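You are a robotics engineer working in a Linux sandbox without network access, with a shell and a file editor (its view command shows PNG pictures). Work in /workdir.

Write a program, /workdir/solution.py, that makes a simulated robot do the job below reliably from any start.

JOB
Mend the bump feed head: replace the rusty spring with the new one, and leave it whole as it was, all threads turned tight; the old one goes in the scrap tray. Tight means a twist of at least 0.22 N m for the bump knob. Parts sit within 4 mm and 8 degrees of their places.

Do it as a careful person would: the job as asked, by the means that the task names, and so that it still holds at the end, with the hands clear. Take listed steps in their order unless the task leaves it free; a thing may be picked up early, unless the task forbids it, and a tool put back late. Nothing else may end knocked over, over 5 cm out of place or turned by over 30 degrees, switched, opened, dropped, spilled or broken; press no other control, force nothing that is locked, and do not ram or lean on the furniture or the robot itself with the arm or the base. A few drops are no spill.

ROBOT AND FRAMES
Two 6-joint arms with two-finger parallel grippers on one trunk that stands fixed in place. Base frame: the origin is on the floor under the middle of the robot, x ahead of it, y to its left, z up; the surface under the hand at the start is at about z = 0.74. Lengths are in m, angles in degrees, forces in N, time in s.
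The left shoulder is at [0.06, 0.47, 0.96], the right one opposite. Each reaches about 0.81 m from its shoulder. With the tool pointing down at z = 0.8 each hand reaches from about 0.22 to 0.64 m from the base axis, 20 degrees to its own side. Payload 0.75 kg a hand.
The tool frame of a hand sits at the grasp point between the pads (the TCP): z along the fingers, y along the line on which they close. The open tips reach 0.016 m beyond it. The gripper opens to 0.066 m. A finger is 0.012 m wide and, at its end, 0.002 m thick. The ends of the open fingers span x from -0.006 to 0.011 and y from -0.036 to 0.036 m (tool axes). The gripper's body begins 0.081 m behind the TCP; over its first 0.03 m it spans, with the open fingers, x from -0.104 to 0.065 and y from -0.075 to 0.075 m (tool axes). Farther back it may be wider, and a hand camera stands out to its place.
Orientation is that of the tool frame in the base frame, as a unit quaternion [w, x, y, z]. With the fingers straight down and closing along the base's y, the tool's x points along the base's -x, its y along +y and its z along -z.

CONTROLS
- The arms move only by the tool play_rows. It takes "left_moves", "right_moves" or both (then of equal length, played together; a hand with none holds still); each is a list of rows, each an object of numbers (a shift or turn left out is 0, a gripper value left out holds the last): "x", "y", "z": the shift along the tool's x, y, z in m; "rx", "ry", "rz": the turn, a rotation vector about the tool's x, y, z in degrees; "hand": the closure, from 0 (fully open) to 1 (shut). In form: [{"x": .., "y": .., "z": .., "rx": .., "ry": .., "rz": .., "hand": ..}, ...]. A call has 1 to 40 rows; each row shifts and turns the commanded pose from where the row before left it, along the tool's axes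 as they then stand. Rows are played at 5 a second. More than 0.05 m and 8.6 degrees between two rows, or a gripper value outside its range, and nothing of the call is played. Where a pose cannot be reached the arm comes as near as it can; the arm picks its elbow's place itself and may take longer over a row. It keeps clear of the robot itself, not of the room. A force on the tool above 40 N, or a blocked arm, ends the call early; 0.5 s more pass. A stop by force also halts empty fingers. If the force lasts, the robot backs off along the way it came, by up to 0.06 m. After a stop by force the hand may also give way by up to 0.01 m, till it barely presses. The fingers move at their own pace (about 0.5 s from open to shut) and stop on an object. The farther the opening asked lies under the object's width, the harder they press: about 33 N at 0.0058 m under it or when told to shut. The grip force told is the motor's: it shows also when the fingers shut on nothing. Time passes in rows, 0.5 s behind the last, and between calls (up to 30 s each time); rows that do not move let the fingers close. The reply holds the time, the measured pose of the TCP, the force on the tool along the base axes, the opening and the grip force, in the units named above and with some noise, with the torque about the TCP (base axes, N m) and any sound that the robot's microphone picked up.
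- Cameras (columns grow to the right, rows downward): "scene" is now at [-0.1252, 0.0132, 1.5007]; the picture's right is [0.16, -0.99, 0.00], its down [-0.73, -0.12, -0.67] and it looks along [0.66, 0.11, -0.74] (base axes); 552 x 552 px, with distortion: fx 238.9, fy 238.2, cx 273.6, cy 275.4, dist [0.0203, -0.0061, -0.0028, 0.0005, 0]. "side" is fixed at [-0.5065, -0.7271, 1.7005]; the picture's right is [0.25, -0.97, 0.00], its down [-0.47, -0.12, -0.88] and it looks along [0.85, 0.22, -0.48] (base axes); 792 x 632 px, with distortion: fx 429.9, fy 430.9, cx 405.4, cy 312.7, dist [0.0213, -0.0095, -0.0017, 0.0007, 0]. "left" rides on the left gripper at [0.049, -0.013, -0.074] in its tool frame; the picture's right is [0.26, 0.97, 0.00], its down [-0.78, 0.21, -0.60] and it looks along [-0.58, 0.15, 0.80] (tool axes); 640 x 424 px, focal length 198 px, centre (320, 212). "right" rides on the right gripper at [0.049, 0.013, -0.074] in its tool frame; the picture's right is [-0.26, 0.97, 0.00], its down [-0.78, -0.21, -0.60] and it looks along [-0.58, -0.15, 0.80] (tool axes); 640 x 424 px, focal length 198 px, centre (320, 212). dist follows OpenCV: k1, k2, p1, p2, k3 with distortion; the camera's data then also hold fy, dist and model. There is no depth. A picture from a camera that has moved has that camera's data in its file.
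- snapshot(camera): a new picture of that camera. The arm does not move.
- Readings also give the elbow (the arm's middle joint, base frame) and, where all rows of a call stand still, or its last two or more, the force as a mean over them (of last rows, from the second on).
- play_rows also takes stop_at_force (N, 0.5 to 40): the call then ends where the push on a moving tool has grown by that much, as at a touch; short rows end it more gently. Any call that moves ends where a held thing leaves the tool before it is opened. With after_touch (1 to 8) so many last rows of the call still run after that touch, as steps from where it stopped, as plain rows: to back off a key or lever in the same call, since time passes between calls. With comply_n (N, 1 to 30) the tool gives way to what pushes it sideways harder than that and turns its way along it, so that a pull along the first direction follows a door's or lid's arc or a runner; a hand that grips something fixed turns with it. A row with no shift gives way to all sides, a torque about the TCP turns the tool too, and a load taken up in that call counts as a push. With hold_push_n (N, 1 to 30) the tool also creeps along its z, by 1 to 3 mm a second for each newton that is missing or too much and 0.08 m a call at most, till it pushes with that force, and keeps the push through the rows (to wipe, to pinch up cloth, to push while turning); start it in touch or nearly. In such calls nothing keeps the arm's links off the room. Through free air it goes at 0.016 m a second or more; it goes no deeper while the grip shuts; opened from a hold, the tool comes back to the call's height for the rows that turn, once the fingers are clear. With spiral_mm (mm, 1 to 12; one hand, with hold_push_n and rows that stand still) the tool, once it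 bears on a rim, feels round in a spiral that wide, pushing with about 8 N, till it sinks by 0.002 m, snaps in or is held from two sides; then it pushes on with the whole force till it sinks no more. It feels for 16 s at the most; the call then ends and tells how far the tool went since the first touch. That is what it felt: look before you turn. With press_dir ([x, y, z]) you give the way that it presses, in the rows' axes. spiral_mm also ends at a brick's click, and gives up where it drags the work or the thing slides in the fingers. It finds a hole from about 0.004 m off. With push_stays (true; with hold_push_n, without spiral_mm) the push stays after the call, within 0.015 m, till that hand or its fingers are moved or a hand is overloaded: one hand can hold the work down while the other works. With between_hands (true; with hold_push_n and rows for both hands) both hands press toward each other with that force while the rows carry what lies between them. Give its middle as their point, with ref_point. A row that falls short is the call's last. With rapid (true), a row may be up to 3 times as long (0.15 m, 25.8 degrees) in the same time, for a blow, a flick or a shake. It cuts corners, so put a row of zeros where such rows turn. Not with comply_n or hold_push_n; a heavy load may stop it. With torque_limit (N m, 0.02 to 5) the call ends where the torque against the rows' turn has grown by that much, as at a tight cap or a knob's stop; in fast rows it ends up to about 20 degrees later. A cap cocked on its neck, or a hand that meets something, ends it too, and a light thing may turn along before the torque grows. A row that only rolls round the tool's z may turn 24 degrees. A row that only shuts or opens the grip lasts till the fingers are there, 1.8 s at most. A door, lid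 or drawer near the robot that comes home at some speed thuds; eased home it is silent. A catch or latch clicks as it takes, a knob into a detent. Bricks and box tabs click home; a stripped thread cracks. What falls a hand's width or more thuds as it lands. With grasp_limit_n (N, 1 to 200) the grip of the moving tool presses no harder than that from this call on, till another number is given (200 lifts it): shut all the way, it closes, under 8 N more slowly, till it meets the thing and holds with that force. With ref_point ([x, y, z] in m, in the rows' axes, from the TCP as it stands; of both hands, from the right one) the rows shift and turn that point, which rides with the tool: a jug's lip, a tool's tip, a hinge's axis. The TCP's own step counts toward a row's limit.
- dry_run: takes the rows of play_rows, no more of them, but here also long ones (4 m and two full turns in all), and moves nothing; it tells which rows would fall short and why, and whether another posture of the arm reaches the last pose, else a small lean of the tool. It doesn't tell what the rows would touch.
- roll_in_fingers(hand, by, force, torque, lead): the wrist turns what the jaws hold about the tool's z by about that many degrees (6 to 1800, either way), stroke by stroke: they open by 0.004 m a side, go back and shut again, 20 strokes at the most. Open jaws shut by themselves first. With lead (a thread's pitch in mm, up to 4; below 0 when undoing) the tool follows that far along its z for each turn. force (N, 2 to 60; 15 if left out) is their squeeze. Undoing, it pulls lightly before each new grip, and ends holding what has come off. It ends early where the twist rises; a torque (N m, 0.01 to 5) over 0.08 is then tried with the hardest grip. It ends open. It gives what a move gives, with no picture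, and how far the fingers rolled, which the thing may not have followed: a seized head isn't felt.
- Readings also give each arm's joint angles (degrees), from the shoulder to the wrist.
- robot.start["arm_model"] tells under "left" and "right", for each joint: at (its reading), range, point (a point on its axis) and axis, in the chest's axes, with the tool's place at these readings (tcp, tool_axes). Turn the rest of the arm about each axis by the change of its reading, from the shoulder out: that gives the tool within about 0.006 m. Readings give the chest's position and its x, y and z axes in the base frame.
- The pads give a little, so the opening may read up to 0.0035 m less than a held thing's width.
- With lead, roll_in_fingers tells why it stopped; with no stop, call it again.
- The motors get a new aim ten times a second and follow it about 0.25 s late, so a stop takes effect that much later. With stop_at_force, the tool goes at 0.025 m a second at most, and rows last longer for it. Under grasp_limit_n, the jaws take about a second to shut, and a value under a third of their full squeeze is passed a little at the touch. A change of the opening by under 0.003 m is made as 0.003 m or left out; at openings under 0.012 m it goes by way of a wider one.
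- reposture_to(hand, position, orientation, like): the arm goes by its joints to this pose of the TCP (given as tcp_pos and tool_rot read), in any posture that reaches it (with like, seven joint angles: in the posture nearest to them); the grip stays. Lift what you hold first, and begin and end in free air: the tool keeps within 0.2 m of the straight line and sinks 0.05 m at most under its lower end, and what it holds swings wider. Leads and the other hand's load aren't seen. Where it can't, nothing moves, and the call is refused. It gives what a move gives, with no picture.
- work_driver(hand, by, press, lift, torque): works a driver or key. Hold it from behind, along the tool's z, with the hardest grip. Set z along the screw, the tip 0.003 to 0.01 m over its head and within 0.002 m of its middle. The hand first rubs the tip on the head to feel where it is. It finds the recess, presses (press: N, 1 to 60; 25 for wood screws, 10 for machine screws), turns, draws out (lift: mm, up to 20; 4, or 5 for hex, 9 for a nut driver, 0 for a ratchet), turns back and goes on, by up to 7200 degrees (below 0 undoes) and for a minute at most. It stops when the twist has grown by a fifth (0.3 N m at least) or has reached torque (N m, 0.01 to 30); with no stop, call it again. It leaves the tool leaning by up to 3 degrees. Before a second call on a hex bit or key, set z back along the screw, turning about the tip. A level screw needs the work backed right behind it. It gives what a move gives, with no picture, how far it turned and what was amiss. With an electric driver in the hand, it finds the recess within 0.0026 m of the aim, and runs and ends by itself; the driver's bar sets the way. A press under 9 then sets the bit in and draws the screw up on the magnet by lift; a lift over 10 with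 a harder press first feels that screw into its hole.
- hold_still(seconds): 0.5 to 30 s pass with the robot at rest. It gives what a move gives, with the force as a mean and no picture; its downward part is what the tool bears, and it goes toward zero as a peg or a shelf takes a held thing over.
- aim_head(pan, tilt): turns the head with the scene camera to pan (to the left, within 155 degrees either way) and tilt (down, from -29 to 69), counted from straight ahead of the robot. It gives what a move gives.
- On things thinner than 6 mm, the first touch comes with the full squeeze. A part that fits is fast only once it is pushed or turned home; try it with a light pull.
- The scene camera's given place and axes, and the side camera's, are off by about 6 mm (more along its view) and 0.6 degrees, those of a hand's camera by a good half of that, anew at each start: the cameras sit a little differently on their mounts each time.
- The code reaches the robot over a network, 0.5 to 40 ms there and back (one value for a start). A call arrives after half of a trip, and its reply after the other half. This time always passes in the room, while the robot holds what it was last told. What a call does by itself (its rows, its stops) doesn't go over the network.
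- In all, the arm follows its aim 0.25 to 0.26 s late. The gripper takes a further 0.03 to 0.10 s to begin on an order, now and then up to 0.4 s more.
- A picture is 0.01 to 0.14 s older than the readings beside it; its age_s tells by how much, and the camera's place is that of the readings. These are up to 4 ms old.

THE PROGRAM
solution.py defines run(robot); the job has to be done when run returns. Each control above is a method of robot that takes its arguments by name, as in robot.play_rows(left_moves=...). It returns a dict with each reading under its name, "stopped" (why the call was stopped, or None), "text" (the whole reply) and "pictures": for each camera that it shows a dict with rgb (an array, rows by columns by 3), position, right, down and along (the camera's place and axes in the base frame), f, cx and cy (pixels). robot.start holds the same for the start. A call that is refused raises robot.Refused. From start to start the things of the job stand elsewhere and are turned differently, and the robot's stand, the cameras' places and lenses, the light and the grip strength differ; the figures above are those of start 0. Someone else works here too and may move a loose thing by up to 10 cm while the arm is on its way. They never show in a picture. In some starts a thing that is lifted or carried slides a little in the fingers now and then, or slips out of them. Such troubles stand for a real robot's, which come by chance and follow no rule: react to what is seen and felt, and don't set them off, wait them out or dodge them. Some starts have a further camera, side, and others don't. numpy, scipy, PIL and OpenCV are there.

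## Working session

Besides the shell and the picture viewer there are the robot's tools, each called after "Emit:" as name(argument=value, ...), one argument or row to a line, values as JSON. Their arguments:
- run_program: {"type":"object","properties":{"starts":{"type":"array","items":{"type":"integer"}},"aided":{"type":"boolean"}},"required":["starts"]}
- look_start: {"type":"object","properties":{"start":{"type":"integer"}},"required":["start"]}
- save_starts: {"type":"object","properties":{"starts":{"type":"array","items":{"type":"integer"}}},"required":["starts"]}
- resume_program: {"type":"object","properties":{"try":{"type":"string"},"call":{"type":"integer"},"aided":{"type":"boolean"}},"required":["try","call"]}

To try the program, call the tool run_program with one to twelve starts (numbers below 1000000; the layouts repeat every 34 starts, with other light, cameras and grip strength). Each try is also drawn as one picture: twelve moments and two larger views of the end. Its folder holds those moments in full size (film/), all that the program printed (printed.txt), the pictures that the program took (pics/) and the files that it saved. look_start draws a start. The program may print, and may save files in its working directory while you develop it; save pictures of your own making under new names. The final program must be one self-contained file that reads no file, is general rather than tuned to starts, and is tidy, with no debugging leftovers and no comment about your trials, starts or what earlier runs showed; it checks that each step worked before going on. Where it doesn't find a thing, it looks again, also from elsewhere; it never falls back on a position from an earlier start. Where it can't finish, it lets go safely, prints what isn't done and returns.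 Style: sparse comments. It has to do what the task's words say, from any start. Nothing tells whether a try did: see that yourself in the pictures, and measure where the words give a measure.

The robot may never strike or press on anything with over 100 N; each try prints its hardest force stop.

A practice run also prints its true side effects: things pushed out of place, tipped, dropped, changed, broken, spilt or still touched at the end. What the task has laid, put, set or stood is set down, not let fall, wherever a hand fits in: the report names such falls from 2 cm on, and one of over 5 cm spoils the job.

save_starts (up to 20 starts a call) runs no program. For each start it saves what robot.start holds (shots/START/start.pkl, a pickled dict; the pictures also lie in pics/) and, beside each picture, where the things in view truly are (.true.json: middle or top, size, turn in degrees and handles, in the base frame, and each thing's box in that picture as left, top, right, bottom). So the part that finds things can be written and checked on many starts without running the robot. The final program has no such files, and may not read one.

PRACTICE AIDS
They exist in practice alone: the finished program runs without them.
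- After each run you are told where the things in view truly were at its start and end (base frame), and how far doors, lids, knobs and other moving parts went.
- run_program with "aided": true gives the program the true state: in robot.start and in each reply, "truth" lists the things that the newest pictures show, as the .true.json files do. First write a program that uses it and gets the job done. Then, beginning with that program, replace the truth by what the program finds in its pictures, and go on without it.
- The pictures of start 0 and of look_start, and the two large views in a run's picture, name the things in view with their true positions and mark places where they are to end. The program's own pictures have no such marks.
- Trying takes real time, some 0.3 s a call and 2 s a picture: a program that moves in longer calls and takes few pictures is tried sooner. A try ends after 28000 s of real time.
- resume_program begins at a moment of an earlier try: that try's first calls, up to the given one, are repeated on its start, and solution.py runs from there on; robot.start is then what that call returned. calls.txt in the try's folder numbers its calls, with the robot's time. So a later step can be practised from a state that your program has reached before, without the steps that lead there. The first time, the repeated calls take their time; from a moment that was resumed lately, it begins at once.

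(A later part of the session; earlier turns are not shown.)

```bash
cd /workdir && cat dev/a_geom.py dev/b_vision.py dev/d_table.py
```

```text
"""Mend a bump feed head: strip it, swap the rusty spring for the new one and rebuild it.

The arms' readings are off by millimetres and degrees, so every grasp and fit is steered by
the hand cameras: outlines of the known parts are fitted to the pictures.
"""
import cv2
import numpy as np
from scipy.spatial.transform import Rotation

MM = 1e-3
DEG = np.pi / 180
TABLE = 0.74
UP = np.array([0.0, 0.0, 1.0])
DOWN = np.diag([-1.0, 1.0, -1.0])
norm = np.linalg.norm


class Failed(Exception):
    """A step did not work."""


def frame(p=(0, 0, 0), R=np.eye(3)):
    T = np.eye(4)
    T[:3, :3], T[:3, 3] = R, p
    return T


def inverse(T):
    return frame(-T[:3, :3].T @ T[:3, 3], T[:3, :3].T)


def apply(T, points):
    return points @ T[:3, :3].T + T[:3, 3]


def turn(vector):
    return Rotation.from_rotvec(vector).as_matrix()


def rotvec(R):
    return Rotation.from_matrix(R).as_rotvec()


def yawed(degrees):
    return turn(UP * degrees * DEG)


def twisted(T, x, about=None):
    """T shifted by x[:3] and turned by x[3:] about a point (its own origin by default)."""
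    about = T[:3, 3] if about is None else about
    R = turn(x[3:])
    return frame(about - R @ about + x[:3], R) @ T


def difference(A, B):
    """The twist that takes B to A."""
    return np.r_[A[:3, 3] - B[:3, 3], rotvec(A[:3, :3] @ B[:3, :3].T)]


def spread(mm, degrees):
    return np.diag(np.r_[np.broadcast_to(mm, 3) * MM, np.broadcast_to(degrees, 3) * DEG] ** 2)


def ramp(x, low, high):
    return np.clip((x - low) / (high - low), 0, 1)


def bearing(v):
    return np.arctan2(v[1], v[0]) / DEG


def tilt(T):
    return np.arccos(np.clip(T[2, 2], -1, 1)) / DEG


def on_table(xy, yaw=0.0):
    return frame([xy[0], xy[1], TABLE], yawed(yaw))


def pointing(yaw, lean=0.0):
    """The tool's axes: fingers down, leaning ahead by lean, the camera looking along yaw."""
    return yawed(yaw) @ turn([0, -lean * DEG, 0]) @ DOWN


def raised(T, mm):
    return frame(UP * mm * MM) @ T


def heading(T):
    """The tool's yaw in degrees: 0 where its camera looks straight ahead."""
    return np.arctan2(-T[0, 1], T[1, 1]) / DEG


# Turned parts: (radius, height) corners in mm. A third number says which outlines show in a
# picture: RIM for the circle at that corner, SIDE for the flank that follows it.
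RIM, SIDE = 1, 2
BOTH = RIM | SIDE
PROFILES = {
    'housing': [(0, 30), (49.8, 30, BOTH), (49.8, 55), (54.2, 55), (54.2, 57.7, RIM), (49.7, 57.7), (49.7, 65.6, RIM),
                (46, 64, RIM), (46, 34, RIM), (7.5, 34, SIDE), (7.5, 85.9, RIM), (3.9, 89.5, SIDE), (3.9, 101.4, RIM),
                (0, 101.4)],
    'spring': [(9.8, 0), (12, 0, BOTH), (12, 25.7, RIM), (9.8, 25.7, RIM), (9.8, 0)],
    'ring': [(8.1, 0, RIM), (15, 1, BOTH), (15, 8.8, RIM), (8.1, 8.8, RIM), (8.1, 0)],
    'spool': [(16, 0), (41, 0, RIM), (41, 2), (37, 2), (37, 22), (41, 22), (41, 24, RIM), (19.5, 24, BOTH),
              (19.5, 49.4, RIM), (8, 49.4, RIM), (8, 29), (16, 29), (16, 0)],
    'cover': [(54.5, 0, BOTH), (54.5, 11.3, RIM), (26.45, 11.3, BOTH), (26.45, 27, RIM), (20.7, 27, RIM), (20.7, 9)],
    'knob': [(0, 0), (23, 0, BOTH), (23, 15.6, RIM), (15, 20.5), (0, 23)],
}
PROFILES['old spring'] = PROFILES['spring']
PLATE = np.array([55.0, 60.0, 5.5])
BOLT = np.array([45.0, 50.0, 9.5])
STUD = 101.4
# For each part, in mm: the height of its foot in the head, of the TCP over its foot, and its width there.
SEAT = {'housing': 0, 'old spring': 34, 'spring': 34, 'ring': 60, 'spool': 40, 'cover': 58.3, 'knob': 89}
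GRIP = {'old spring': 27, 'spring': 27, 'ring': 17, 'spool': 45, 'cover': 30, 'knob': 18.5}
WIDTH = {'old spring': 24, 'spring': 24, 'ring': 30, 'spool': 39, 'cover': 53, 'knob': 46}

# One finger in mm (tool x, distance from the pad, tool z).
FINGER_EDGES = [((8.6, 1.4, 16), (14.4, 14.9, -14), 20), ((7.2, 0.2, 16), (0.2, 0.2, 16), 8),
                ((-1.2, 0.2, 16), (-18.7, 4.8, -34), 24)]
FINGER_HULLS = [[(8.6, 0, 16), (8.6, 1.4, 16), (-1.2, 0.2, 16), (-29, 7.5, -64), (-29, 40, -64), (18, 23, -32),
                 (18, 0, -32), (18, 0, -64), (18, 40, -64)],
                [(17, 0, -24), (17, 24, -24), (25, 0, -31), (25, 27, -31), (31, 0, -42), (31, 32, -42), (33, 0, -64),
                 (33, 40, -64), (0, 40, -64)]]


def finger_points(points, gap, side):
    P = np.array(points, float) * MM
    P[..., 1] = side * (P[..., 1] + gap / 2)
    return P


def ring_of(radius, z, count, centre=(0, 0)):
    a = np.arange(count) * 2 * np.pi / count
    tangents = np.c_[-np.sin(a), np.cos(a), 0 * a]
    return np.c_[centre[0] + radius * np.cos(a), centre[1] + radius * np.sin(a), 0 * a + z], tangents


def line_of(a, b, count):
    s = (np.arange(count)[:, None] + 1.0) / (count + 1)
    return np.add(a, s * np.subtract(b, a)), np.tile(np.subtract(b, a), (count, 1))


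def outline(name, eye):
    """Points and tangents (mm, in the part's frame) of the edges that show from eye."""
    pieces, profile = [], PROFILES[name]
    towards, distance = np.arctan2(eye[1], eye[0]), np.hypot(eye[0], eye[1])
    for (r, z, *shows), (r1, z1, *_) in zip(profile, profile[1:] + profile[:1]):
        if shows and shows[0] & RIM:
            pieces.append(ring_of(r, z, int(20 + 1.4 * r)))
        if shows and shows[0] & SIDE and distance > r + 3:
            for a in towards + np.array([-1, 1]) * np.arccos(r / distance):
                c, s = np.cos(a), np.sin(a)
                pieces.append(line_of((r * c, r * s, z), (r1 * c, r1 * s, z1), int(2 + abs(z1 - z) / 3)))
    if name == 'housing':
        corners = np.array([(1, 1), (-1, 1), (-1, -1), (1, -1)])
        for a, b in zip(corners, np.roll(corners, -1, 0)):
            out = (a + b) / 2
            z = 0 if out @ eye[:2] > abs(out) @ PLATE[:2] else PLATE[2]
            pieces.append(line_of(np.r_[a * PLATE[:2], z], np.r_[b * PLATE[:2], z], 30))
            pieces.append(ring_of(4.1, BOLT[2], 12, a * BOLT[:2]))
    return tuple(np.vstack(part) for part in zip(*pieces))


def first_hit(name, eye, rays):
    """How far along each ray from eye (mm, in the part's frame) the part is met."""
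    hit, profile = np.full(len(rays), np.inf), PROFILES[name]
    (ex, ey, ez), (dx, dy, dz) = eye, rays.T
    with np.errstate(all='ignore'):
        for (r0, z0, *_), (r1, z1, *_) in zip(profile, profile[1:]):
            if z0 == z1:
                t = (z0 - ez) / dz
                r = np.hypot(ex + t * dx, ey + t * dy)
                found = [(t, (r >= min(r0, r1)) & (r <= max(r0, r1)))]
            else:
                k = (r1 - r0) / (z1 - z0)
                e = r0 + k * (ez - z0)
                a, b = dx * dx + dy * dy - (k * dz) ** 2, ex * dx + ey * dy - e * k * dz
                root = np.sqrt(b * b - a * (ex * ex + ey * ey - e * e))
                found = [(t, abs(ez + t * dz - (z0 + z1) / 2) <= abs(z1 - z0) / 2)
                         for t in ((-b - root) / a, (-b + root) / a)]
            for t, inside in found:
                hit = np.where(inside & (t > 0) & (t < hit), t, hit)
    return hit


class Picture:
    def __init__(self, shot):
        self.rgb, self.f = shot['rgb'], shot['f']
        self.centre = np.array([shot['cx'], shot['cy']]) - 0.5
        u, _, vt = np.linalg.svd(np.array([shot['right'], shot['down'], shot['along']]).T)
        self.given = self.pose = frame(shot['position'], u @ vt)
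        self.log = np.log(cv2.GaussianBlur(self.rgb.astype(np.float32), (0, 0), 0.6) + 25)
        self.hidden = np.zeros(self.rgb.shape[:2], np.uint8)

    def project(self, points, pose=None):
        Q = apply(inverse(self.pose if pose is None else pose), points)
        return Q[..., :2] / np.maximum(Q[..., 2:], 3 * MM) * self.f + self.centre

    def shows(self, pixels):
        ok = ((pixels > 4) & (pixels < np.array(self.hidden.shape[::-1]) - 5)).all(-1)
        u, v = pixels[ok].round().astype(int).T
        ok[ok] = self.hidden[v, u] == 0
        return ok

    def hide_fingers(self, mount, gap):
        for side in (-1, 1):
            for hull in FINGER_HULLS:
                pixels = self.project(finger_points(hull, gap, side), mount)
                cv2.fillConvexPoly(self.hidden, cv2.convexHull(pixels.round().astype(np.int32)), 1)
        self.hidden = cv2.dilate(self.hidden, np.ones((7, 7), np.uint8))

    def normals(self, points, tangents):
        t = self.project(points + 1e-5 * tangents / norm(tangents, axis=1)[:, None]) - self.project(points)
        return t[:, ::-1] * [1, -1] / (norm(t, axis=1)[:, None] + 1e-15)

    def edges(self, parts, others=()):
        """Visible edge points of the parts, given as (name, pose), with their picture normals."""
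        eye, found = self.pose[:3, 3], []
        for name, T in parts:
            P, tangents = outline(name, apply(inverse(T), eye) / MM)
            found.append((apply(T, P * MM), tangents @ T[:3, :3].T))
        P, tangents = (np.vstack(part) for part in zip(*found))
        ok = self.shows(self.project(P)) & ((P - eye) @ self.pose[:3, 2] > 10 * MM)
        for name, T in [*parts, *others]:
            rays = (P - eye) @ T[:3, :3] / MM
            ok &= first_hit(name, apply(inverse(T), eye) / MM, rays) > 1 - 1.5 / norm(rays, axis=1)
        return P[ok], self.normals(P[ok], tangents[ok])

    def contrast(self, pixels, normals, reach, step):
        """Offsets along the normals, and the strength of the edge at each."""
        s, k = np.arange(-reach - 1, reach + 1.01, step), round(1 / step)
        along = np.array([-1.2, 0, 1.2])[:, None] * (normals[:, ::-1] * [1, -1])[:, None, None]
        grid = (pixels[:, None, None] + s[:, None, None] * normals[:, None, None] + along).astype(np.float32)
        colours = cv2.remap(self.log, grid.reshape(len(pixels), -1, 2), None, cv2.INTER_LINEAR,
                            borderMode=cv2.BORDER_REPLICATE).reshape(len(pixels), len(s), 3, 3).mean(2)
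        return s[k:-k], norm(colours[:, 2 * k:] - colours[:, :-2 * k], axis=2)

    def nearest_edges(self, pixels, normals, sigma):
        s, g = self.contrast(pixels, normals, max(3, int(2.5 * sigma + 1)), 0.5)
        peak = (g[:, 1:-1] > g[:, :-2]) & (g[:, 1:-1] >= g[:, 2:])
        score = peak * (g ** 2.3 / (g ** 2 + 0.15 ** 2) * np.exp(-0.5 * (s / sigma) ** 2))[:, 1:-1]
        i, j = np.arange(len(g)), score.argmax(1) + 1
        a, b, c = g[i, j - 1], g[i, j], g[i, j + 1]
        offset = s[j] + np.clip(0.25 * (a - c) / np.minimum(a - 2 * b + c, -1e-6), -0.5, 0.5)
        return pixels + offset[:, None] * normals, peak[i, j - 1] * b ** 2 / (b ** 2 + 0.15 ** 2)


class Fit:
    """Moves the camera by a twist x about a point, with prior covariance cov, till the edges match."""

    def __init__(self, pic, edges, about, cov, search=0):
        self.pic, self.start, self.about, self.prior = pic, pic.pose, about, np.linalg.inv(cov)
        self.x, self.cov, self.quality, self.count = np.zeros(6), cov, 0.0, 0
        for sigma in ([None, 6, 4, 3, 2] if search > 20 else [None] if search else [3, 2]) + [1.5, 1.2, 1, 1]:
            pic.pose = twisted(self.start, self.x, about)
            self.points, self.normals = edges()
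            if len(self.points) < 12:
                self.x, self.cov, self.quality, self.count = np.zeros(6), cov, 0.0, 0
                break
            pixels = pic.project(self.points)
            if sigma is None:
                self.solve(pixels + self.best_shift(pixels, search), np.ones(len(pixels)), 1.0, 100.0)
            else:
                self.solve(*pic.nearest_edges(pixels, self.normals, sigma), sigma, sigma / 2)
        pic.pose = self.start

    def best_shift(self, pixels, reach):
        s, g = self.pic.contrast(pixels, self.normals, int(reach * 1.42 + 2), 1.0)
        g, steps = g ** 2 / (g ** 2 + 0.2 ** 2), np.arange(-reach, reach + 1)
        shifts = np.stack(np.meshgrid(steps, steps), -1).reshape(-1, 2)
        score = g[np.arange(len(g)), np.round(shifts @ self.normals.T - s[0]).astype(int)].sum(1)
        return shifts[score.argmax()]

    def solve(self, targets, weights, sigma, scale):
        def misses(x):
            return ((self.pic.project(self.points, twisted(self.start, x, self.about)) - targets) * self.normals).sum(1)

        for _ in range(3):
            r = misses(self.x)
            J = np.array([misses(self.x + 1e-5 * e) - r for e in np.eye(6)]).T / 1e-5
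            w = weights / (1 + (r / scale) ** 2) / sigma ** 2
            self.cov = np.linalg.inv(J.T @ (J * w[:, None]) + self.prior)
            self.x = self.x - self.cov @ (J.T @ (w * r) + self.prior @ self.x)
        self.hits = weights * (abs(misses(self.x)) < 0.8)
        self.quality, self.count = self.hits.mean(), len(r)

    def moved(self, T):
        """Where a part at T is, if it is the part that is off and not the camera."""
        return inverse(twisted(np.eye(4), self.x, self.about)) @ T


def fit_mount(pic, given, gap):
    """The camera's true pose in the tool frame, from the outline of the open fingers."""
    lines = [line_of(*finger_points([a, b], gap, side), n) for side in (-1, 1) for a, b, n in FINGER_EDGES]
    P, tangents = (np.vstack(part) for part in zip(*lines))
    pic.pose = given
    pixels, normals = pic.project(P), pic.normals(P, tangents)
    s, g = pic.contrast(pixels, normals, 60, 1.0)
    shifts = np.stack(np.meshgrid(*[np.arange(-15, 16) * MM] * 3), -1).reshape(-1, 3)
    index = np.round(((pic.project(P - shifts[:, None]) - pixels) * normals).sum(2) - s[0]).astype(int)
    score = (g ** 2 / (g ** 2 + 0.4 ** 2))[np.arange(len(P)), index.clip(0, len(s) - 1)].sum(1)
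    pic.pose = frame(given[:3, 3] + shifts[score.argmax()], given[:3, :3])
    fit = Fit(pic, lambda: (P, normals), pic.pose[:3, 3], spread(5, 0.6))
    return twisted(pic.pose, fit.x)



# The table is charted on a grid. Things are told from its wood by a tint: pale (grey, white or black) or red.
CELL = 2 * MM
CORNER = np.array([0.1, -0.6])
GRID = CORNER + CELL * np.stack(np.mgrid[:330, :600], -1)
PALE, RUSTY, RED = range(3)
TRAY = np.array([65.0, 50.0, 22.0])
# Radius, and height of the widest part, in mm.
LOOKS = {'spring': (12, 18, PALE), 'old spring': (12, 13, RUSTY), 'ring': (15, 7, PALE), 'spool': (41, 22, PALE),
         'cover': (54, 11, RED), 'knob': (23, 12, PALE), 'tray': (0, 18, PALE)}


def box(half, top):
    return np.array([(i * half[0], j * half[1], z) for i, j in ((1, 1), (-1, 1), (-1, -1), (1, -1)) for z in (0, top)])


def blocks(name):
    """Convex pieces (points in mm) that together enclose a thing."""
    if name == 'tray':
        return [box(TRAY + 2, TRAY[2])]
    profile = [corner[:2] for corner in PROFILES[name]]
    pieces = [np.vstack([ring_of(r0 + 2, z0, 16)[0], ring_of(r1 + 2, z1, 16)[0]])
              for (r0, z0), (r1, z1) in zip(profile, profile[1:]) if z0 != z1]
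    return pieces + [box(PLATE + 2, BOLT[2]), box((35, 35), 30)] * (name == 'housing')


def fill(image, pixels, value):
    cv2.fillConvexPoly(image, cv2.convexHull(pixels.clip(-9999, 9999).round().astype(np.int32)), value)


def cells(points):
    return (points[..., :2] - CORNER) / CELL


def plan_view(pic, height, things=()):
    """A picture laid out on a level plane: the tints of each cell, and how well it is seen."""
    hidden = pic.hidden.copy()
    for name, T in things:
        for block in blocks(name):
            fill(hidden, pic.project(apply(T, block * MM)), 1)
    points = np.dstack([GRID, np.full(GRID.shape[:2], TABLE + height * MM)])
    pixels, rays = pic.project(points).astype(np.float32), pic.pose[:3, 3] - points
    distance = norm(rays, axis=2)
    seen = cv2.remap(1 - hidden, pixels, None, cv2.INTER_NEAREST) * ramp(rays[..., 2] / distance, 0.35, 0.85)
    seen *= ramp(distance, 0.75, 0.3)
    r, g, b = np.log(cv2.remap(cv2.GaussianBlur(pic.rgb, (0, 0), 0.8), pixels, None, cv2.INTER_LINEAR) + 10.0).T
    blue, red = (b - r).T, ((r + b) / 2 - g).T
    wood = (seen > 0.1) & (blue < -0.3) & (red < 0.1)
    if wood.sum() < 500:
        return np.zeros((3, *seen.shape)), 0 * seen
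    blue, red = blue - np.median(blue[wood]), red - np.median(red[wood])
    return np.array([ramp(blue, 0.1, 0.25), ramp(red, 0.05, 0.12), ramp(red, 0.2, 0.35)]), seen


def blend(views):
    seen = sum(weight for _, weight in views)
    return sum(tints * weight for tints, weight in views) / (seen + 1e-9), seen


def shape_score(tints, seen, tint, depth):
    """How well a shape, given as the depth (mm) of each cell inside it, is tinted and ringed by wood."""
    def mean(image, mask):
        kernel = mask.astype(np.float32) / mask.sum()
        share = cv2.filter2D(known, -1, kernel, borderType=cv2.BORDER_CONSTANT)
        return cv2.filter2D(known * image.astype(np.float32), -1, kernel), share

    known = ramp(seen, 0, 0.15).astype(np.float32)
    inside, inner_share = mean(tints[tint], depth > 0)
    outside, outer_share = mean(tints[RUSTY] if tint == RUSTY else tints.max(0), (depth < -5) & (depth > -15))
    return inside / np.maximum(inner_share, 0.6) - (outside + 0.1 * (1 - outer_share)) / np.maximum(outer_share, 0.3)


def shapes(name):
    """The outlines that a thing may have from above, by yaw."""
    radius = LOOKS[name][0] or norm(TRAY[:2])
    count = int((radius + 16) * MM / CELL)
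    offsets = np.stack(np.mgrid[-count:count + 1, -count:count + 1], -1) * CELL / MM
    if name != 'tray':
        return [(0, radius - norm(offsets, axis=2))]
    return [(yaw, (TRAY[:2] - abs(offsets @ yawed(yaw)[:2, :2])).min(2)) for yaw in range(0, 180, 6)]


def candidates(name, tints, seen, near, within, least=0.3):
    """Poses on the table at which the tints match a thing, the best first."""
    options = shapes(name)
    scores = np.array([shape_score(tints, seen, LOOKS[name][2], depth) for _, depth in options])
    away = norm(GRID - near[:2], axis=2) / within
    score, found = np.where(away < 1, scores.max(0) - 0.25 * away ** 2, 0), []
    while score.max() > least and len(found) < 6:
        i, j = np.unravel_index(score.argmax(), score.shape)
        found.append((on_table(GRID[i, j], options[scores[:, i, j].argmax()][0]), score[i, j]))
        score[norm(GRID - GRID[i, j], axis=2) < 30 * MM] = 0
    return found


def assembled(head, names=('housing', 'cover', 'knob')):
    return [(name, raised(head, SEAT[name])) for name in names]


def plate_yaw(pic, head):
    """The head, turned so that the edges of its plate match the picture best."""
    def support(T):
        points, normals = pic.edges(assembled(T)[:1], assembled(T)[1:])
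        low = apply(inverse(T), points)[:, 2] < 12 * MM
        if low.sum() < 10:
            return 0
        _, g = pic.contrast(pic.project(points[low]), normals[low], 1, 0.5)
        return (g.max(1) ** 2 / (g.max(1) ** 2 + 0.2 ** 2)).sum() / (low.sum() + 20)

    return max((head @ frame(R=yawed(yaw)) for yaw in range(0, 180, 4)), key=support)


def spot_head(pic):
    """The best match for the whole head in a picture: its pose and how well it fits."""
    best = None, 0
    for T, _ in candidates('cover', *plan_view(pic, 72), pic.pose[:3, 3], 0.6, 0.15):
        centre = apply(T, UP * 70 * MM)
        fit = Fit(pic, lambda: pic.edges(assembled(T)[1:]), centre, spread([6, 6, 12], [3, 3, 0.1]), 6)
        T = plate_yaw(pic, fit.moved(T))
        for T in (T, T @ frame(R=yawed(90))):
            fit = Fit(pic, lambda: pic.edges(assembled(T)), centre, spread([3, 3, 8], 2.5))
            score = fit.quality * min(1, fit.count / 250)
            if score > best[1] and tilt(fit.moved(T)) < 12:
                best = fit.moved(T), score
    return best


class Chart:
    """How surely each cell of the table holds something other than bare wood and the known things."""

    def __init__(self):
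        self.taken, self.seen = np.ones(GRID.shape[:2]), np.zeros(GRID.shape[:2])

    def add(self, tints, seen):
        self.taken += (tints.max(0) - self.taken) * seen / (0.5 * self.seen + seen + 1e-9)
        self.seen = np.minimum(self.seen + seen, 1)

    def block(self, place, radius):
        near = norm(GRID - place[:2], axis=2) < radius * MM
        self.taken[near], self.seen[near] = 1, 1

    def heights(self, things):
        """Heights in mm. What is unknown is taken to rise like a leaning board."""
        known = np.zeros(GRID.shape[:2], np.float32)
        for name, T in things:
            for block in blocks(name):
                points, layer = apply(T, block * MM), np.zeros_like(known)
                fill(layer, cells(points)[:, ::-1], (points[:, 2].max() - TABLE) / MM)
                known = np.maximum(known, layer)
        self.taken[(cv2.dilate(known, np.ones((7, 7))) > 0) & (self.seen < 0.1)] = 0
        unknown = cv2.morphologyEx(np.uint8(self.taken > 0.45), cv2.MORPH_OPEN, np.ones((4, 4)))
        return np.maximum(known, np.minimum(unknown * 5 + 1.4 * depth_in(unknown), 270))


def depth_in(mask):
    return cv2.distanceTransform(np.pad(np.uint8(mask), 1), cv2.DIST_L2, 5)[1:-1, 1:-1] * CELL / MM


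def hand_points(gap):
    """Points on the underside of the gripper, in the tool frame."""
    fingers = [(x, side * (gap / MM / 2 + y), 16 - 80 * s) for s in np.linspace(0, 1, 11) for side in (-1, 1)
               for x in (-6 - 23 * s, 2, 11 + 22 * s) for y in (0, 3 + 37 * s)]
    body = [(x, y, -81) for x in np.linspace(-104, 65, 12) for y in np.linspace(-75, 75, 11)]
    camera = [(x, y, -62) for x in (35, 50, 70) for y in (-35, -12, 12, 35)]
    return np.array(fingers + body + camera) * MM


def widened(heights):
    """The heights with a sloping skirt, so that a near miss counts too."""
    for _ in range(6):
        heights = np.maximum(heights, cv2.dilate(heights, np.ones((3, 3))) * 0.85 - 1)
    return heights


def overlap(heights, points):
    """How far (mm) the points reach down into the things on the table; negative where they clear them."""
    i, j = np.clip(cells(points).round().astype(int), 0, np.array(heights.shape) - 1).T
    return np.where(heights[i, j] > 0, heights[i, j] - (points[:, 2] - TABLE) / MM, -99).max()
```

```bash
cd /workdir && mkdir -p bak/020 && cp dev/*.py solution.py bak/020/ && cat build.sh && cat mock.py mock_events.py | head -330
```

```text
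#!/bin/bash
# build.sh [RESUME] [LAST]
cd /workdir; cat dev/a_geom.py dev/b_vision.py dev/c_arm.py dev/d_table.py dev/e_job.py dev/dbg.py dev/main.py > solution.py
if [ -n "$1" ]; then echo "RESUME='/workdir/runs/$1'" >> solution.py; else echo "RESUME=None" >> solution.py; fi
echo "LAST=${2:-None}" >> solution.py; python3 -m py_compile solution.py
import sys,os,pickle,json,glob,copy,numpy as np,cv2
from ortho import things
S={}; exec(compile(open('/workdir/solution.py').read(),'solution.py','exec'),S); globals().update({k:v for k,v in S.items() if k[0]!='_' and k not in('things','log')})
COL={'housing':(45,45,45),'spring':(170,170,175),'old spring':(110,55,35),'ring':(240,225,200),'spool':(130,130,135),'cover':(200,60,70),'knob':(40,40,42)}
class Mock:
    class Refused(Exception): pass
    def __init__(s,n,events=()):
        s.start=pickle.load(open(f'/workdir/shots/{n}/start.pkl','rb')); T=things(n); s.t=0; s.events=list(events)
        if n==33: T['scrap tray']=dict(centre=[.314,.037],yaw=-82)
        s.H=on_table(T['head cover']['centre'],T['head cover']['yaw']+90); s.tray=on_table(T['scrap tray']['centre'],T['scrap tray']['yaw'])
        l=T.get('leaflet',dict(centre=[.7,.2],yaw=-90)); s.leaf=on_table(l['centre'],l['yaw']+90)
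        s.parts={k:raised(s.H,SEAT[k]) for k in STACK}; s.parts['spring']=on_table(T['new spring']['centre'])
        s.thread=0.; s.snap=True; s.A={}
        for k in ('left','right'):
            class A: pass
            a=s.A[k]=A(); a.kin=Kinematics(s.start,k); a.q=np.array(s.start[k+'_joint angles'])[JOINTS]*DEG; a.cmd=a.T=a.kin.forward(a.q)[0]; a.gap=.066; a.held=None; a.F=np.zeros(3); a.tz=0; a.qc=a.q
            p=Picture(s.start['pictures'][k]); a.given=inverse(a.T)@p.given; a.mount=fit_mount(p,a.given,.066)
    def reply(s,text='',stopped=None,pics={}):
        r=dict(t=s.t,text=text,stopped=stopped,pictures=pics)
        for k,a in s.A.items():
            j=np.zeros(7); j[JOINTS]=a.q/DEG
            r.update({k+'_joint angles':j.round(1),k+'_tcp_pos':a.T[:3,3].round(4),k+'_finger_gap':a.gap,k+'_contact_force':a.F,k+'_ft_torque':[0,0,a.tz],k+'_finger_force':0})
        return r
    def axial(s,P): return norm(P[:2,3]-s.H[:2,3])<6*MM
    def floor(s,name,P):
        if s.axial(P): return TABLE+MM*(89+min(s.thread,9.5) if name=='knob' else 60.8 if name=='cover' and not s.snap else SEAT[name])
        return TABLE+4*MM*all(abs(apply(inverse(s.tray),P[:3,3])[:2])<TRAY[:2]*MM)
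    def play_rows(s,left_moves=None,right_moves=None,torque_limit=None,**o):
        a=s.A['left' if left_moves else 'right']; text=''; rows=left_moves or right_moves; assert len(rows)<=40; s.t+=.5
        for row in rows:
            g=lambda *k:np.array([row.get(i,0.) for i in k]); s.t+=.2
            assert norm(g('x','y','z'))<=.05 and (norm(g('rx','ry','rz'))<=8.6 or not g('x','y','rx','ry').any() and abs(row['rz'])<=24),row
            assert all(type(v) in (float,int,np.float64) for v in row.values())
            cmd=a.cmd@frame(g('x','y','z'),turn(g('rx','ry','rz')*DEG)); q=a.kin.solve(cmd,a.qc)
            if q is None: a.cmd=a.T; return s.reply('out of reach')
            a.cmd,a.qc=cmd,q; sl=np.array([.3,.62,.42,.15,.1,.3])*DEG; qn=q-np.eye(6)[1]*DEG*(1.2-3*norm((cmd[:3,3]-a.kin.shoulder)[:2]))
            qf=a.q.clip(qn-sl,qn+sl); T=a.kin.forward(qf)[0]; a.F=UP*4*(qn-qf)[1]/sl[1]; a.tz=0
            if a.held:
                P=T@a.grip; was=a.T@a.grip
                if a.held=='knob' and s.axial(P) and was[2,3]<TABLE+98.6*MM:
                    s.thread=min(9.6,s.thread-row.get('rz',0)/360*1.3); a.tz=.1
                    if s.thread<0:
                        s.thread=0; a.tz=.6
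                        if torque_limit: a.cmd,a.qc=a.T,a.q; return s.reply('','the torque grew')
                elif a.held=='knob': s.thread=9.6
                low=s.floor(a.held,P); d=low-P[2,3]
                if a.held=='cover' and s.axial(P):
                    if s.snap and d<-12*MM: s.snap=False; text='heard: pop'
                    elif not s.snap and d>18*MM: s.snap=True; text='heard: snap'; d-=2.5*MM
                if d>0 or s.axial(P) and (a.held=='cover' and s.snap or a.held=='knob' and s.thread<9): T=frame(UP*d)@T; a.F=a.F+UP*d*1300
            a.T=T; a.q=a.kin.solve(T,q)
            for e in list(s.events):
                if e(s,a): s.events.remove(e)
            if a.held: s.parts[a.held]=T@a.grip
            if 'hand' in row:
                gap=(1-row['hand'])*.066; s.t+=.5
                if a.held and gap>a.gap:
                    P=s.parts[a.held].copy(); fall=P[2,3]-s.floor(a.held,P)
                    if fall>3*MM: print('FALL',a.held,fall)
                    P[2,3]-=fall; s.parts[a.held]=P; a.held=None
                if not a.held:
                    for name,P in sorted(s.parts.items(),key=lambda i:-WIDTH[i[0]]):
                        c=apply(P,UP*(GRIP[name]-8)*MM); d=apply(inverse(T),c)/MM-[0,0,8]
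                        if gap<WIDTH[name]*MM<a.gap and abs(d[0])<9 and abs(d[1])<10 and abs(d[2])<7:
                            a.held=name; a.grip=inverse(T)@P; a.grip[1,3]*=s.axial(P); a.gap=(WIDTH[name]-1.5)*MM; break
                    else: a.gap=gap
        return s.reply(text)
    def snapshot(s,camera):
        a=s.A[camera]; C=a.T@a.mount; G=a.T@a.given; v,u=np.mgrid[:424,:640]
        rays=np.c_[(u.ravel()-319.5)/198,(v.ravel()-211.5)/198,np.ones(u.size)]@C[:3,:3].T; e=C[:3,3]
        def plane(T,z):
            E=apply(inverse(T),e); D=rays@T[:3,:3]; t=(z*MM-E[2])/D[:,2]; return np.where(t>0,t,np.inf),(E+t[:,None]*D)/MM
        im=np.full((u.size,3),(120.,115,110)); depth=np.full(u.size,np.inf)
        def put(t,k,c): k=k&(t<depth); depth[k]=t[k]; im[k]=c if np.ndim(c)==1 else c[k]
        t,P=plane(s.H,0); edge=max(.2,s.H[0,3]-.25)-s.H[0,3]; put(t,(P[:,0]>edge*1e3)&(P[:,1]>-420),(215,165,120))
        t,P=plane(s.H,3); put(t,(abs(P[:,0])<55)&(abs(P[:,1])<60),(160,75,45))
        t,P=plane(s.H,9.5); put(t,np.hypot(abs(P[:,0])-45,abs(P[:,1])-50)<4.1,(200,200,200))
        for z in (2,12,22): t,P=plane(s.tray,z); put(t,(abs(P[:,0])<65)&(abs(P[:,1])<50)&((z==2)|(abs(P[:,0])>58)|(abs(P[:,1])>43)),(150,150,155))
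        t,P=plane(s.leaf@frame([-.0965,0,0],turn([0,-54*DEG,0])),0); put(t,(P[:,0]>0)&(P[:,0]<328)&(abs(P[:,1])<210),(235,225,215))
        for name,T in [('housing',s.H),*s.parts.items()]:
            E=apply(inverse(T),e)/MM; D=rays@T[:3,:3]/MM; pr=np.array([c[:2] for c in PROFILES[name]],float); c=np.array([0,0,pr[:,1].mean()])-E
            k=np.flatnonzero(norm(np.cross(D,c),axis=1)/norm(D,axis=1)<1.5*norm(pr-[0,pr[:,1].mean()],axis=1).max())
            t=np.full(u.size,np.inf); t[k]=first_hit(name,E,D[k]); k=np.flatnonzero(t<depth); Q=E+t[k,None]*D[k]; Q=np.c_[norm(Q[:,:2],axis=1),Q[:,2]]
            A,B=pr[:-1],np.diff(pr,axis=0); w=(((Q[:,None]-A)*B).sum(2)/(B*B).sum(1)).clip(0,1); seg=norm(Q[:,None]-A-w[...,None]*B,axis=2).argmin(1)
            im[k]=np.array(COL[name])*np.where(B[seg,1]==0,1.05,.55+.12*(seg%3))[:,None]*(1+(name=='housing')*(seg>8)*1.5)[:,None]; depth[k]=t[k]
        rgb=cv2.GaussianBlur(im.reshape(424,640,3),(0,0),.7).clip(0,255).astype(np.uint8)
        shot=dict(rgb=rgb,f=198.,cx=320,cy=212,position=G[:3,3],right=G[:3,0],down=G[:3,1],along=G[:3,2])
        return s.reply(pics={camera:shot})
if __name__=='__main__':
    for n in sys.argv[1:]:
        n,*ev=n.split(':'); os.chdir('/workdir'); E={}; exec(open('mock_events.py').read(),globals(),E) if ev else 0
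        m=Mock(int(n),[eval(x,E) for x in ev]); os.makedirs(f'/tmp/mock/{n}',exist_ok=True); os.chdir(f'/tmp/mock/{n}'); os.system('rm -f *'); S['KEEP']=False; S['LOG'][0]=None; S['G_'].update(calls=0,job=None)
        print('---',n,ev); S['run'](m)
        print('   ',{k:tuple(((P[:3,3]-(s:=m.tray if k=='old spring' else m.H)[:3,3])*1e3).round().astype(int).tolist()) for k,P in m.parts.items()},m.thread,m.snap)
import numpy as np
def slip(name,t0,z=40,off=(10,5),axial=None):
    def e(s,a):
        if a.held==name and s.t>t0:
            P=a.T@a.grip
            if (P[2,3]-.74)*1e3>z and (axial is None or axial==s.axial(P)):
                if not s.axial(P): P[:2,3]+=np.array(off)*1e-3
                else: P[:2,3]=s.H[:2,3]
                P[2,3]=s.floor(name,P); P[:3,:3]=np.eye(3); s.parts[name]=P; a.held=None; a.gap=0.; print('   * slip',name,P[:3,3].round(3),s.t); return True
    return e
def move(name,t0,off):
    def e(s,a):
        if s.t>t0 and a.held!=name:
            T=s.tray if name=='tray' else s.parts[name]; T[:2,3]+=np.array(off)*1e-3; print('   * move',name,s.t); return True
    return e
```

```bash
cd /workdir && ./build.sh && time python3 mock.py 0 2>&1 | tail -12
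```

```text
--- 0 []
[18 20s] head [408.1  66.6] left {'tray': ('[  25.9 -252.6]', 96), 'spring': ('[-111.5  -38.4]', 0)}
[390 481s] DONE
[390 481s] real 26 cpu 41
    {'old spring': (2, -1, 4), 'ring': (0, 0, 60), 'spool': (0, 0, 40), 'cover': (0, 0, 58), 'knob': (0, 0, 89), 'spring': (0, 0, 34)} 0.000722685573395943 True
real	0m27.136s
user	0m40.380s
sys	0m0.708s
```

Emit:
run_program(
  starts=[43,45,46,47,48,49,50,51,52,53,55,56],
  aided=true,
)

```text
start 43: the program ran to its end; ended at 522 s after 411 calls; force stops 0; side effects: none; picture: runs/021_start43/film.png
truly, at the start (base frame, m): new spring middle [0.31, 0.118, 0.753], turned -150.0 degrees; head cover middle [0.42, 0.08, 0.812], turned -90.0 degrees; bump knob middle [0.42, 0.08, 0.841], turned -90.0 degrees; scrap tray top [0.44, -0.17, 0.744], turned -90.0 degrees; scrap tray middle [0.44, -0.17, 0.751], turned -90.0 degrees; leaflet middle [0.67, 0.0, 0.873], turned -88.0 degrees
truly, at the end (base frame, m): new spring middle [0.422, 0.08, 0.787], turned -144.0 degrees; head cover middle [0.42, 0.08, 0.812], turned -86.0 degrees; bump knob middle [0.42, 0.08, 0.841], turned 131.0 degrees; rusty spring middle [0.438, -0.171, 0.757], turned -127.0 degrees; scrap tray top [0.44, -0.17, 0.744], turned -90.0 degrees; hose coupler middle [0.27, 0.675, 0.765], turned -90.0 degrees; scrap tray middle [0.44, -0.17, 0.751], turned -90.0 degrees; nozzle cap middle [0.345, 0.7, 0.748], turned -90.0 degrees
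[18 23s] head [431.   63.1] left {'tray': ('[  15.  -253.1]', 90), 'spring': ('[-109.6   41. ]', 0)}
[411 522s] DONE
[411 522s] real 816 cpu 19

start 45: the program ran to its end; ended at 1390 s after 964 calls; force stops 0; side effects: none; picture: runs/021_start45/film.png
truly, at the start (base frame, m): new spring middle [0.283, 0.009, 0.753], turned 71.0 degrees; head cover middle [0.37, 0.13, 0.812], turned -90.0 degrees; bump knob middle [0.37, 0.13, 0.841], turned -90.0 degrees; scrap tray top [0.39, -0.12, 0.744], turned -90.0 degrees; scrap tray middle [0.39, -0.12, 0.751], turned -90.0 degrees; leaflet middle [0.632, 0.191, 0.873], turned -78.0 degrees
truly, at the end (base frame, m): head cover middle [0.37, 0.13, 0.812], turned -90.0 degrees; bump knob middle [0.37, 0.13, 0.841], turned 106.0 degrees; rusty spring middle [0.343, -0.004, 0.753], turned -107.0 degrees; scrap tray top [0.39, -0.12, 0.744], turned -90.0 degrees; scrap tray middle [0.39, -0.12, 0.751], turned -90.0 degrees; leaflet middle [0.632, 0.191, 0.873], turned -78.0 degrees
[18 22s] head [353.9 137.1] left {'tray': ('[-253.9   24.9]', 90), 'spring': ('[ -82.  -124.7]', 0)}
[415 577s] MISHAP the old spring is not in the tray
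[494 692s] MISHAP the old spring is not in the tray
[571 806s] MISHAP the old spring is not in the tray
[651 927s] MISHAP the old spring is not in the tray
[728 1043s] MISHAP the old spring is not in the tray
[805 1156s] MISHAP the old spring is not in the tray
[885 1273s] MISHAP the old spring is not in the tray
[964 1390s] MISHAP the old spring is not in the tray
[964 1390s] MISHAP the old spring is not in the tray
[964 1390s] FAILED in 11 scrapping the old spring Failed(Failed('the old spring is not in the tray'))
[964 1390s] real 2007 cpu 359

start 46: the program ran to its end; ended at 1474 s after 1005 calls; force stops 0; side effects: none; picture: runs/021_start46/film.png
truly, at the start (base frame, m): new spring middle [0.386, -0.008, 0.753], turned 170.0 degrees; head cover middle [0.37, 0.13, 0.812], turned -90.0 degrees; bump knob middle [0.37, 0.13, 0.841], turned -90.0 degrees; scrap tray top [0.39, -0.12, 0.744], turned -90.0 degrees; scrap tray middle [0.39, -0.12, 0.751], turned -90.0 degrees; leaflet middle [0.591, 0.231, 0.873], turned -90.0 degrees
truly, at the end (base frame, m): new spring middle [0.369, 0.129, 0.787], turned 177.0 degrees; head cover middle [0.37, 0.13, 0.812], turned -90.0 degrees; bump knob middle [0.37, 0.13, 0.841], turned 95.0 degrees; rusty spring middle [0.341, -0.006, 0.753], turned -108.0 degrees; scrap tray top [0.39, -0.12, 0.744], turned -90.0 degrees; scrap tray middle [0.39, -0.12, 0.751], turned -90.0 degrees; leaflet middle [0.591, 0.231, 0.873], turned -90.0 degrees
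[18 22s] head [353.6 139.4] left {'tray': ('[-253.6    4.6]', 90), 'spring': ('[  23.5 -138.9]', 0)}
[452 620s] MISHAP the old spring is not in the tray
[530 742s] MISHAP the old spring is not in the tray
[607 859s] MISHAP the old spring is not in the tray
[685 983s] MISHAP the old spring is not in the tray
[767 1108s] MISHAP the old spring is not in the tray
[847 1230s] MISHAP the old spring is not in the tray
[927 1354s] MISHAP the old spring is not in the tray
[1005 1474s] MISHAP the old spring is not in the tray
[1005 1474s] MISHAP the old spring is not in the tray
[1005 1474s] FAILED in 11 scrapping the old spring Failed(Failed('the old spring is not in the tray'))
[1005 1474s] real 2115 cpu 423

start 47: the program ran to its end; ended at 516 s after 388 calls; force stops 0; side effects: none; picture: runs/021_start47/film.png
truly, at the start (base frame, m): new spring middle [0.402, -0.008, 0.753], turned 157.0 degrees; head cover middle [0.37, 0.13, 0.812], turned -90.0 degrees; bump knob middle [0.37, 0.13, 0.841], turned -90.0 degrees; scrap tray top [0.39, -0.12, 0.744], turned -90.0 degrees; scrap tray middle [0.39, -0.12, 0.751], turned -90.0 degrees; leaflet middle [0.587, 0.225, 0.873], turned -86.0 degrees
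truly, at the end (base frame, m): new spring middle [0.37, 0.131, 0.787], turned -176.0 degrees; head cover middle [0.37, 0.13, 0.812], turned -90.0 degrees; bump knob middle [0.37, 0.13, 0.841], turned 103.0 degrees; rusty spring middle [0.391, -0.114, 0.757], turned -131.0 degrees; scrap tray top [0.39, -0.12, 0.744], turned -90.0 degrees; leaflet middle [0.587, 0.225, 0.873], turned -86.0 degrees; scrap tray middle [0.39, -0.12, 0.751], turned -90.0 degrees; hose coupler middle [0.22, 0.725, 0.765], turned -90.0 degrees; nozzle cap middle [0.295, 0.75, 0.748], turned -90.0 degrees
[18 22s] head [363.1 135.9] left {'tray': ('[  18.9 -251.9]', 90), 'spring': ('[  31.4 -138.8]', 0)}
[388 516s] DONE
[388 516s] real 766 cpu 18

start 48: the program ran to its end; ended at 523 s after 399 calls; force stops 0; side effects: none; picture: runs/021_start48/film.png
truly, at the start (base frame, m): new spring middle [0.322, -0.182, 0.753], turned 151.0 degrees; head cover middle [0.42, 0.08, 0.812], turned -90.0 degrees; bump knob middle [0.42, 0.08, 0.841], turned -90.0 degrees; scrap tray top [0.44, -0.17, 0.744], turned -90.0 degrees; scrap tray middle [0.44, -0.17, 0.751], turned -90.0 degrees; leaflet middle [0.652, 0.026, 0.873], turned -90.0 degrees
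truly, at the end (base frame, m): head cover middle [0.42, 0.08, 0.812], turned -91.0 degrees; bump knob middle [0.42, 0.08, 0.841], turned 113.0 degrees; rusty spring middle [0.441, -0.169, 0.757], turned -122.0 degrees; scrap tray top [0.44, -0.17, 0.744], turned -90.0 degrees; scrap tray middle [0.44, -0.17, 0.751], turned -90.0 degrees; hose coupler middle [0.27, 0.675, 0.765], turned -90.0 degrees; nozzle cap middle [0.345, 0.7, 0.748], turned -90.0 degrees
[18 22s] head [439.8  83. ] left {'tray': ('[   0.2 -253. ]', 84), 'spring': ('[-121.4 -255.7]', 0)}
[244 319s] MISHAP the spool has slipped out of the fingers
[244 319s] STOP stopped in row 5 (left hand): the held thing left the tool; the commanded pose is now the measured o 
[399 523s] DONE
[399 523s] real 806 cpu 20

start 49: the program ran to its end; ended at 529 s after 395 calls; force stops 0; side effects: none; picture: runs/021_start49/film.png
truly, at the start (base frame, m): new spring middle [0.359, -0.034, 0.753], turned -124.0 degrees; head cover middle [0.42, 0.08, 0.812], turned -90.0 degrees; bump knob middle [0.42, 0.08, 0.841], turned -90.0 degrees; scrap tray top [0.44, -0.17, 0.744], turned -90.0 degrees; scrap tray middle [0.44, -0.17, 0.751], turned -90.0 degrees; leaflet middle [0.654, 0.131, 0.873], turned -77.0 degrees
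truly, at the end (base frame, m): head cover middle [0.42, 0.08, 0.812], turned -90.0 degrees; bump knob middle [0.42, 0.08, 0.841], turned 104.0 degrees; rusty spring middle [0.444, -0.171, 0.757], turned -131.0 degrees; scrap tray top [0.44, -0.17, 0.744], turned -90.0 degrees; scrap tray middle [0.44, -0.17, 0.751], turned -90.0 degrees
[18 23s] head [428.5  82.2] left {'tray': ('[  25.5 -252.2]', 90), 'spring': ('[ -59.6 -115.6]', 0)}
[395 529s] DONE
[395 529s] real 791 cpu 19

start 50: the program ran to its end; ended at 510 s after 382 calls; force stops 0; side effects: none; picture: runs/021_start50/film.png
truly, at the start (base frame, m): new spring middle [0.301, 0.101, 0.753], turned 154.0 degrees; head cover middle [0.42, 0.08, 0.812], turned -90.0 degrees; bump knob middle [0.42, 0.08, 0.841], turned -90.0 degrees; scrap tray top [0.419, -0.066, 0.744], turned -101.0 degrees; scrap tray middle [0.419, -0.066, 0.751], turned -101.0 degrees; leaflet middle [0.669, 0.054, 0.873], turned -74.0 degrees
truly, at the end (base frame, m): new spring middle [0.42, 0.078, 0.787], turned 164.0 degrees; head cover middle [0.42, 0.08, 0.812], turned -84.0 degrees; bump knob middle [0.42, 0.08, 0.841], turned 103.0 degrees; rusty spring middle [0.421, -0.064, 0.757], turned -133.0 degrees; scrap tray top [0.419, -0.066, 0.744], turned -101.0 degrees; hose coupler middle [0.27, 0.675, 0.765], turned -90.0 degrees; nozzle cap middle [0.345, 0.7, 0.748], turned -90.0 degrees; scrap tray middle [0.419, -0.066, 0.751], turned -101.0 degrees
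[18 23s] head [406.6  76.9] left {'tray': ('[  -2.6 -146.9]', 78), 'spring': ('[-118.    23.9]', 0)}
[382 510s] DONE
[382 510s] real 777 cpu 18

start 51: the program ran to its end; ended at 721 s after 685 calls; force stops 0; side effects: none; picture: runs/021_start51/film.png
truly, at the start (base frame, m): new spring middle [0.412, -0.018, 0.753], turned 110.0 degrees; wound spool middle [0.37, 0.13, 0.805], turned -90.0 degrees; head cover middle [0.37, 0.13, 0.812], turned -90.0 degrees; bump knob middle [0.37, 0.13, 0.841], turned -90.0 degrees; scrap tray top [0.39, -0.12, 0.744], turned -90.0 degrees; scrap tray middle [0.39, -0.12, 0.751], turned -90.0 degrees; leaflet middle [0.606, 0.063, 0.873], turned -94.0 degrees
truly, at the end (base frame, m): new spring middle [0.28, -0.078, 0.753], turned 106.0 degrees; thrust ring middle [0.26, 0.162, 0.744], turned -114.0 degrees; wound spool middle [0.28, 0.332, 0.765], turned -70.0 degrees; head cover middle [0.386, 0.268, 0.753], turned -72.0 degrees; bump knob middle [0.29, 0.245, 0.751], turned -11.0 degrees; rusty spring middle [0.305, -0.015, 0.753], turned -107.0 degrees; scrap tray top [0.39, -0.12, 0.744], turned -90.0 degrees; scrap tray middle [0.39, -0.12, 0.751], turned -90.0 degrees; leaflet middle [0.606, 0.063, 0.873], turned -94.0 degrees; hose coupler middle [0.22, 0.725, 0.765], turned -90.0 degrees
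[18 22s] head [372. 166.] left {'tray': ('[  24. -252.]', 90), 'spring': ('[  45.3 -148.3]', 0)}
[220 282s] MISHAP the spring cannot be brought to the head
[287 344s] MISHAP the spring cannot be brought to the head
[354 406s] MISHAP the spring cannot be brought to the head
[421 469s] MISHAP the spring cannot be brought to the head
[487 532s] MISHAP the spring cannot be brought to the head
[553 596s] MISHAP the spring cannot be brought to the head
[620 660s] MISHAP the spring cannot be brought to the head
[685 721s] MISHAP the spring cannot be brought to the head
[685 721s] MISHAP the spring cannot be brought to the head
[685 721s] FAILED in 6 putting the spring in Failed(Failed('the spring cannot be brought to the head'))
[685 721s] real 1000 cpu 36

start 52: the program ran to its end; ended at 496 s after 378 calls; force stops 0; side effects: none; picture: runs/021_start52/film.png
truly, at the start (base frame, m): new spring middle [0.445, -0.09, 0.753], turned 104.0 degrees; wound spool middle [0.47, 0.23, 0.805], turned -90.0 degrees; head cover middle [0.47, 0.23, 0.812], turned -90.0 degrees; bump knob middle [0.47, 0.23, 0.841], turned -90.0 degrees; scrap tray top [0.463, 0.117, 0.744], turned -180.0 degrees; scrap tray middle [0.463, 0.117, 0.751], turned -180.0 degrees; leaflet middle [0.674, 0.116, 0.873], turned -93.0 degrees
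truly, at the end (base frame, m): head cover middle [0.47, 0.23, 0.812], turned -89.0 degrees; bump knob middle [0.47, 0.23, 0.841], turned 82.0 degrees; rusty spring middle [0.465, 0.118, 0.757], turned -100.0 degrees; scrap tray top [0.463, 0.117, 0.744], turned -180.0 degrees; scrap tray middle [0.463, 0.117, 0.751], turned -180.0 degrees
[18 22s] head [451.3 206.6] left {'tray': ('[  -9.3 -114.6]', 0), 'spring': ('[ -30.1 -320.5]', 0)}
[378 496s] DONE
[378 496s] real 766 cpu 18

start 53: the program ran to its end; ended at 490 s after 364 calls; force stops 0; side effects: none; picture: runs/021_start53/film.png
truly, at the start (base frame, m): new spring middle [0.376, 0.025, 0.753], turned -117.0 degrees; head cover middle [0.42, 0.13, 0.812], turned -90.0 degrees; bump knob middle [0.42, 0.13, 0.841], turned -90.0 degrees; scrap tray top [0.44, -0.12, 0.744], turned -90.0 degrees; scrap tray middle [0.44, -0.12, 0.751], turned -90.0 degrees
truly, at the end (base frame, m): head cover middle [0.42, 0.13, 0.812], turned -89.0 degrees; bump knob middle [0.42, 0.13, 0.841], turned 124.0 degrees; rusty spring middle [0.439, -0.12, 0.757], turned -126.0 degrees; scrap tray top [0.44, -0.12, 0.744], turned -90.0 degrees; hose coupler middle [0.27, 0.725, 0.765], turned -90.0 degrees; scrap tray middle [0.44, -0.12, 0.751], turned -90.0 degrees; nozzle cap middle [0.345, 0.75, 0.748], turned -90.0 degrees
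[18 23s] head [411.5 146.3] left {'tray': ('[  40.5 -250.3]', 96), 'spring': ('[ -34.9 -108.9]', 0)}
[364 490s] DONE
[364 490s] real 754 cpu 17

start 55: the program ran to its end; ended at 1508 s after 1034 calls; force stops 0; side effects: none; picture: runs/021_start55/film.png
truly, at the start (base frame, m): new spring middle [0.456, -0.011, 0.753], turned -20.0 degrees; head cover middle [0.42, 0.13, 0.812], turned -90.0 degrees; bump knob middle [0.42, 0.13, 0.841], turned -90.0 degrees; scrap tray top [0.344, -0.085, 0.744], turned 174.0 degrees; scrap tray middle [0.344, -0.085, 0.751], turned 174.0 degrees; leaflet middle [0.618, 0.027, 0.873], turned -87.0 degrees
truly, at the end (base frame, m): new spring middle [0.419, 0.13, 0.787], turned -7.0 degrees; head cover middle [0.42, 0.13, 0.812], turned -88.0 degrees; bump knob middle [0.42, 0.13, 0.841], turned 128.0 degrees; rusty spring middle [0.346, 0.023, 0.753], turned -110.0 degrees; scrap tray top [0.344, -0.085, 0.744], turned 174.0 degrees; scrap tray middle [0.344, -0.085, 0.751], turned 174.0 degrees; leaflet middle [0.618, 0.027, 0.873], turned -87.0 degrees
[18 23s] head [384.7 114.3] left {'tray': ('[-276.7  -68.3]', 90), 'spring': ('[  41.7 -141.9]', 0)}
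[453 614s] MISHAP the old spring is not in the tray
[537 742s] MISHAP the old spring is not in the tray
[621 869s] MISHAP the old spring is not in the tray
[702 999s] MISHAP the old spring is not in the tray
[785 1126s] MISHAP the old spring is not in the tray
[868 1254s] MISHAP the old spring is not in the tray
[951 1382s] MISHAP the old spring is not in the tray
[1034 1508s] MISHAP the old spring is not in the tray
[1034 1508s] MISHAP the old spring is not in the tray
[1034 1508s] FAILED in 11 scrapping the old spring Failed(Failed('the old spring is not in the tray'))
[1034 1508s] real 2220 cpu 449

start 56: the program ran to its end; ended at 513 s after 383 calls; force stops 0; side effects: none; picture: runs/021_start56/film.png
truly, at the start (base frame, m): new spring middle [0.458, 0.146, 0.753], turned 60.0 degrees; head cover middle [0.37, 0.08, 0.812], turned -90.0 degrees; bump knob middle [0.37, 0.08, 0.841], turned -90.0 degrees; scrap tray top [0.39, -0.17, 0.744], turned -90.0 degrees; scrap tray middle [0.39, -0.17, 0.751], turned -90.0 degrees; leaflet middle [0.611, 0.122, 0.873], turned -93.0 degrees
truly, at the end (base frame, m): head cover middle [0.37, 0.08, 0.812], turned -89.0 degrees; bump knob middle [0.37, 0.08, 0.841], turned 125.0 degrees; rusty spring middle [0.393, -0.172, 0.757], turned -125.0 degrees; scrap tray top [0.39, -0.17, 0.744], turned -90.0 degrees; scrap tray middle [0.39, -0.17, 0.751], turned -90.0 degrees; hose coupler middle [0.22, 0.675, 0.765], turned -90.0 degrees; nozzle cap middle [0.295, 0.7, 0.748], turned -90.0 degrees
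[18 22s] head [359.6  54.8] left {'tray': ('[  22.4 -252.8]', 90), 'spring': ('[87.1 66.1]', 0)}
[383 513s] DONE
[383 513s] real 796 cpu 18
```

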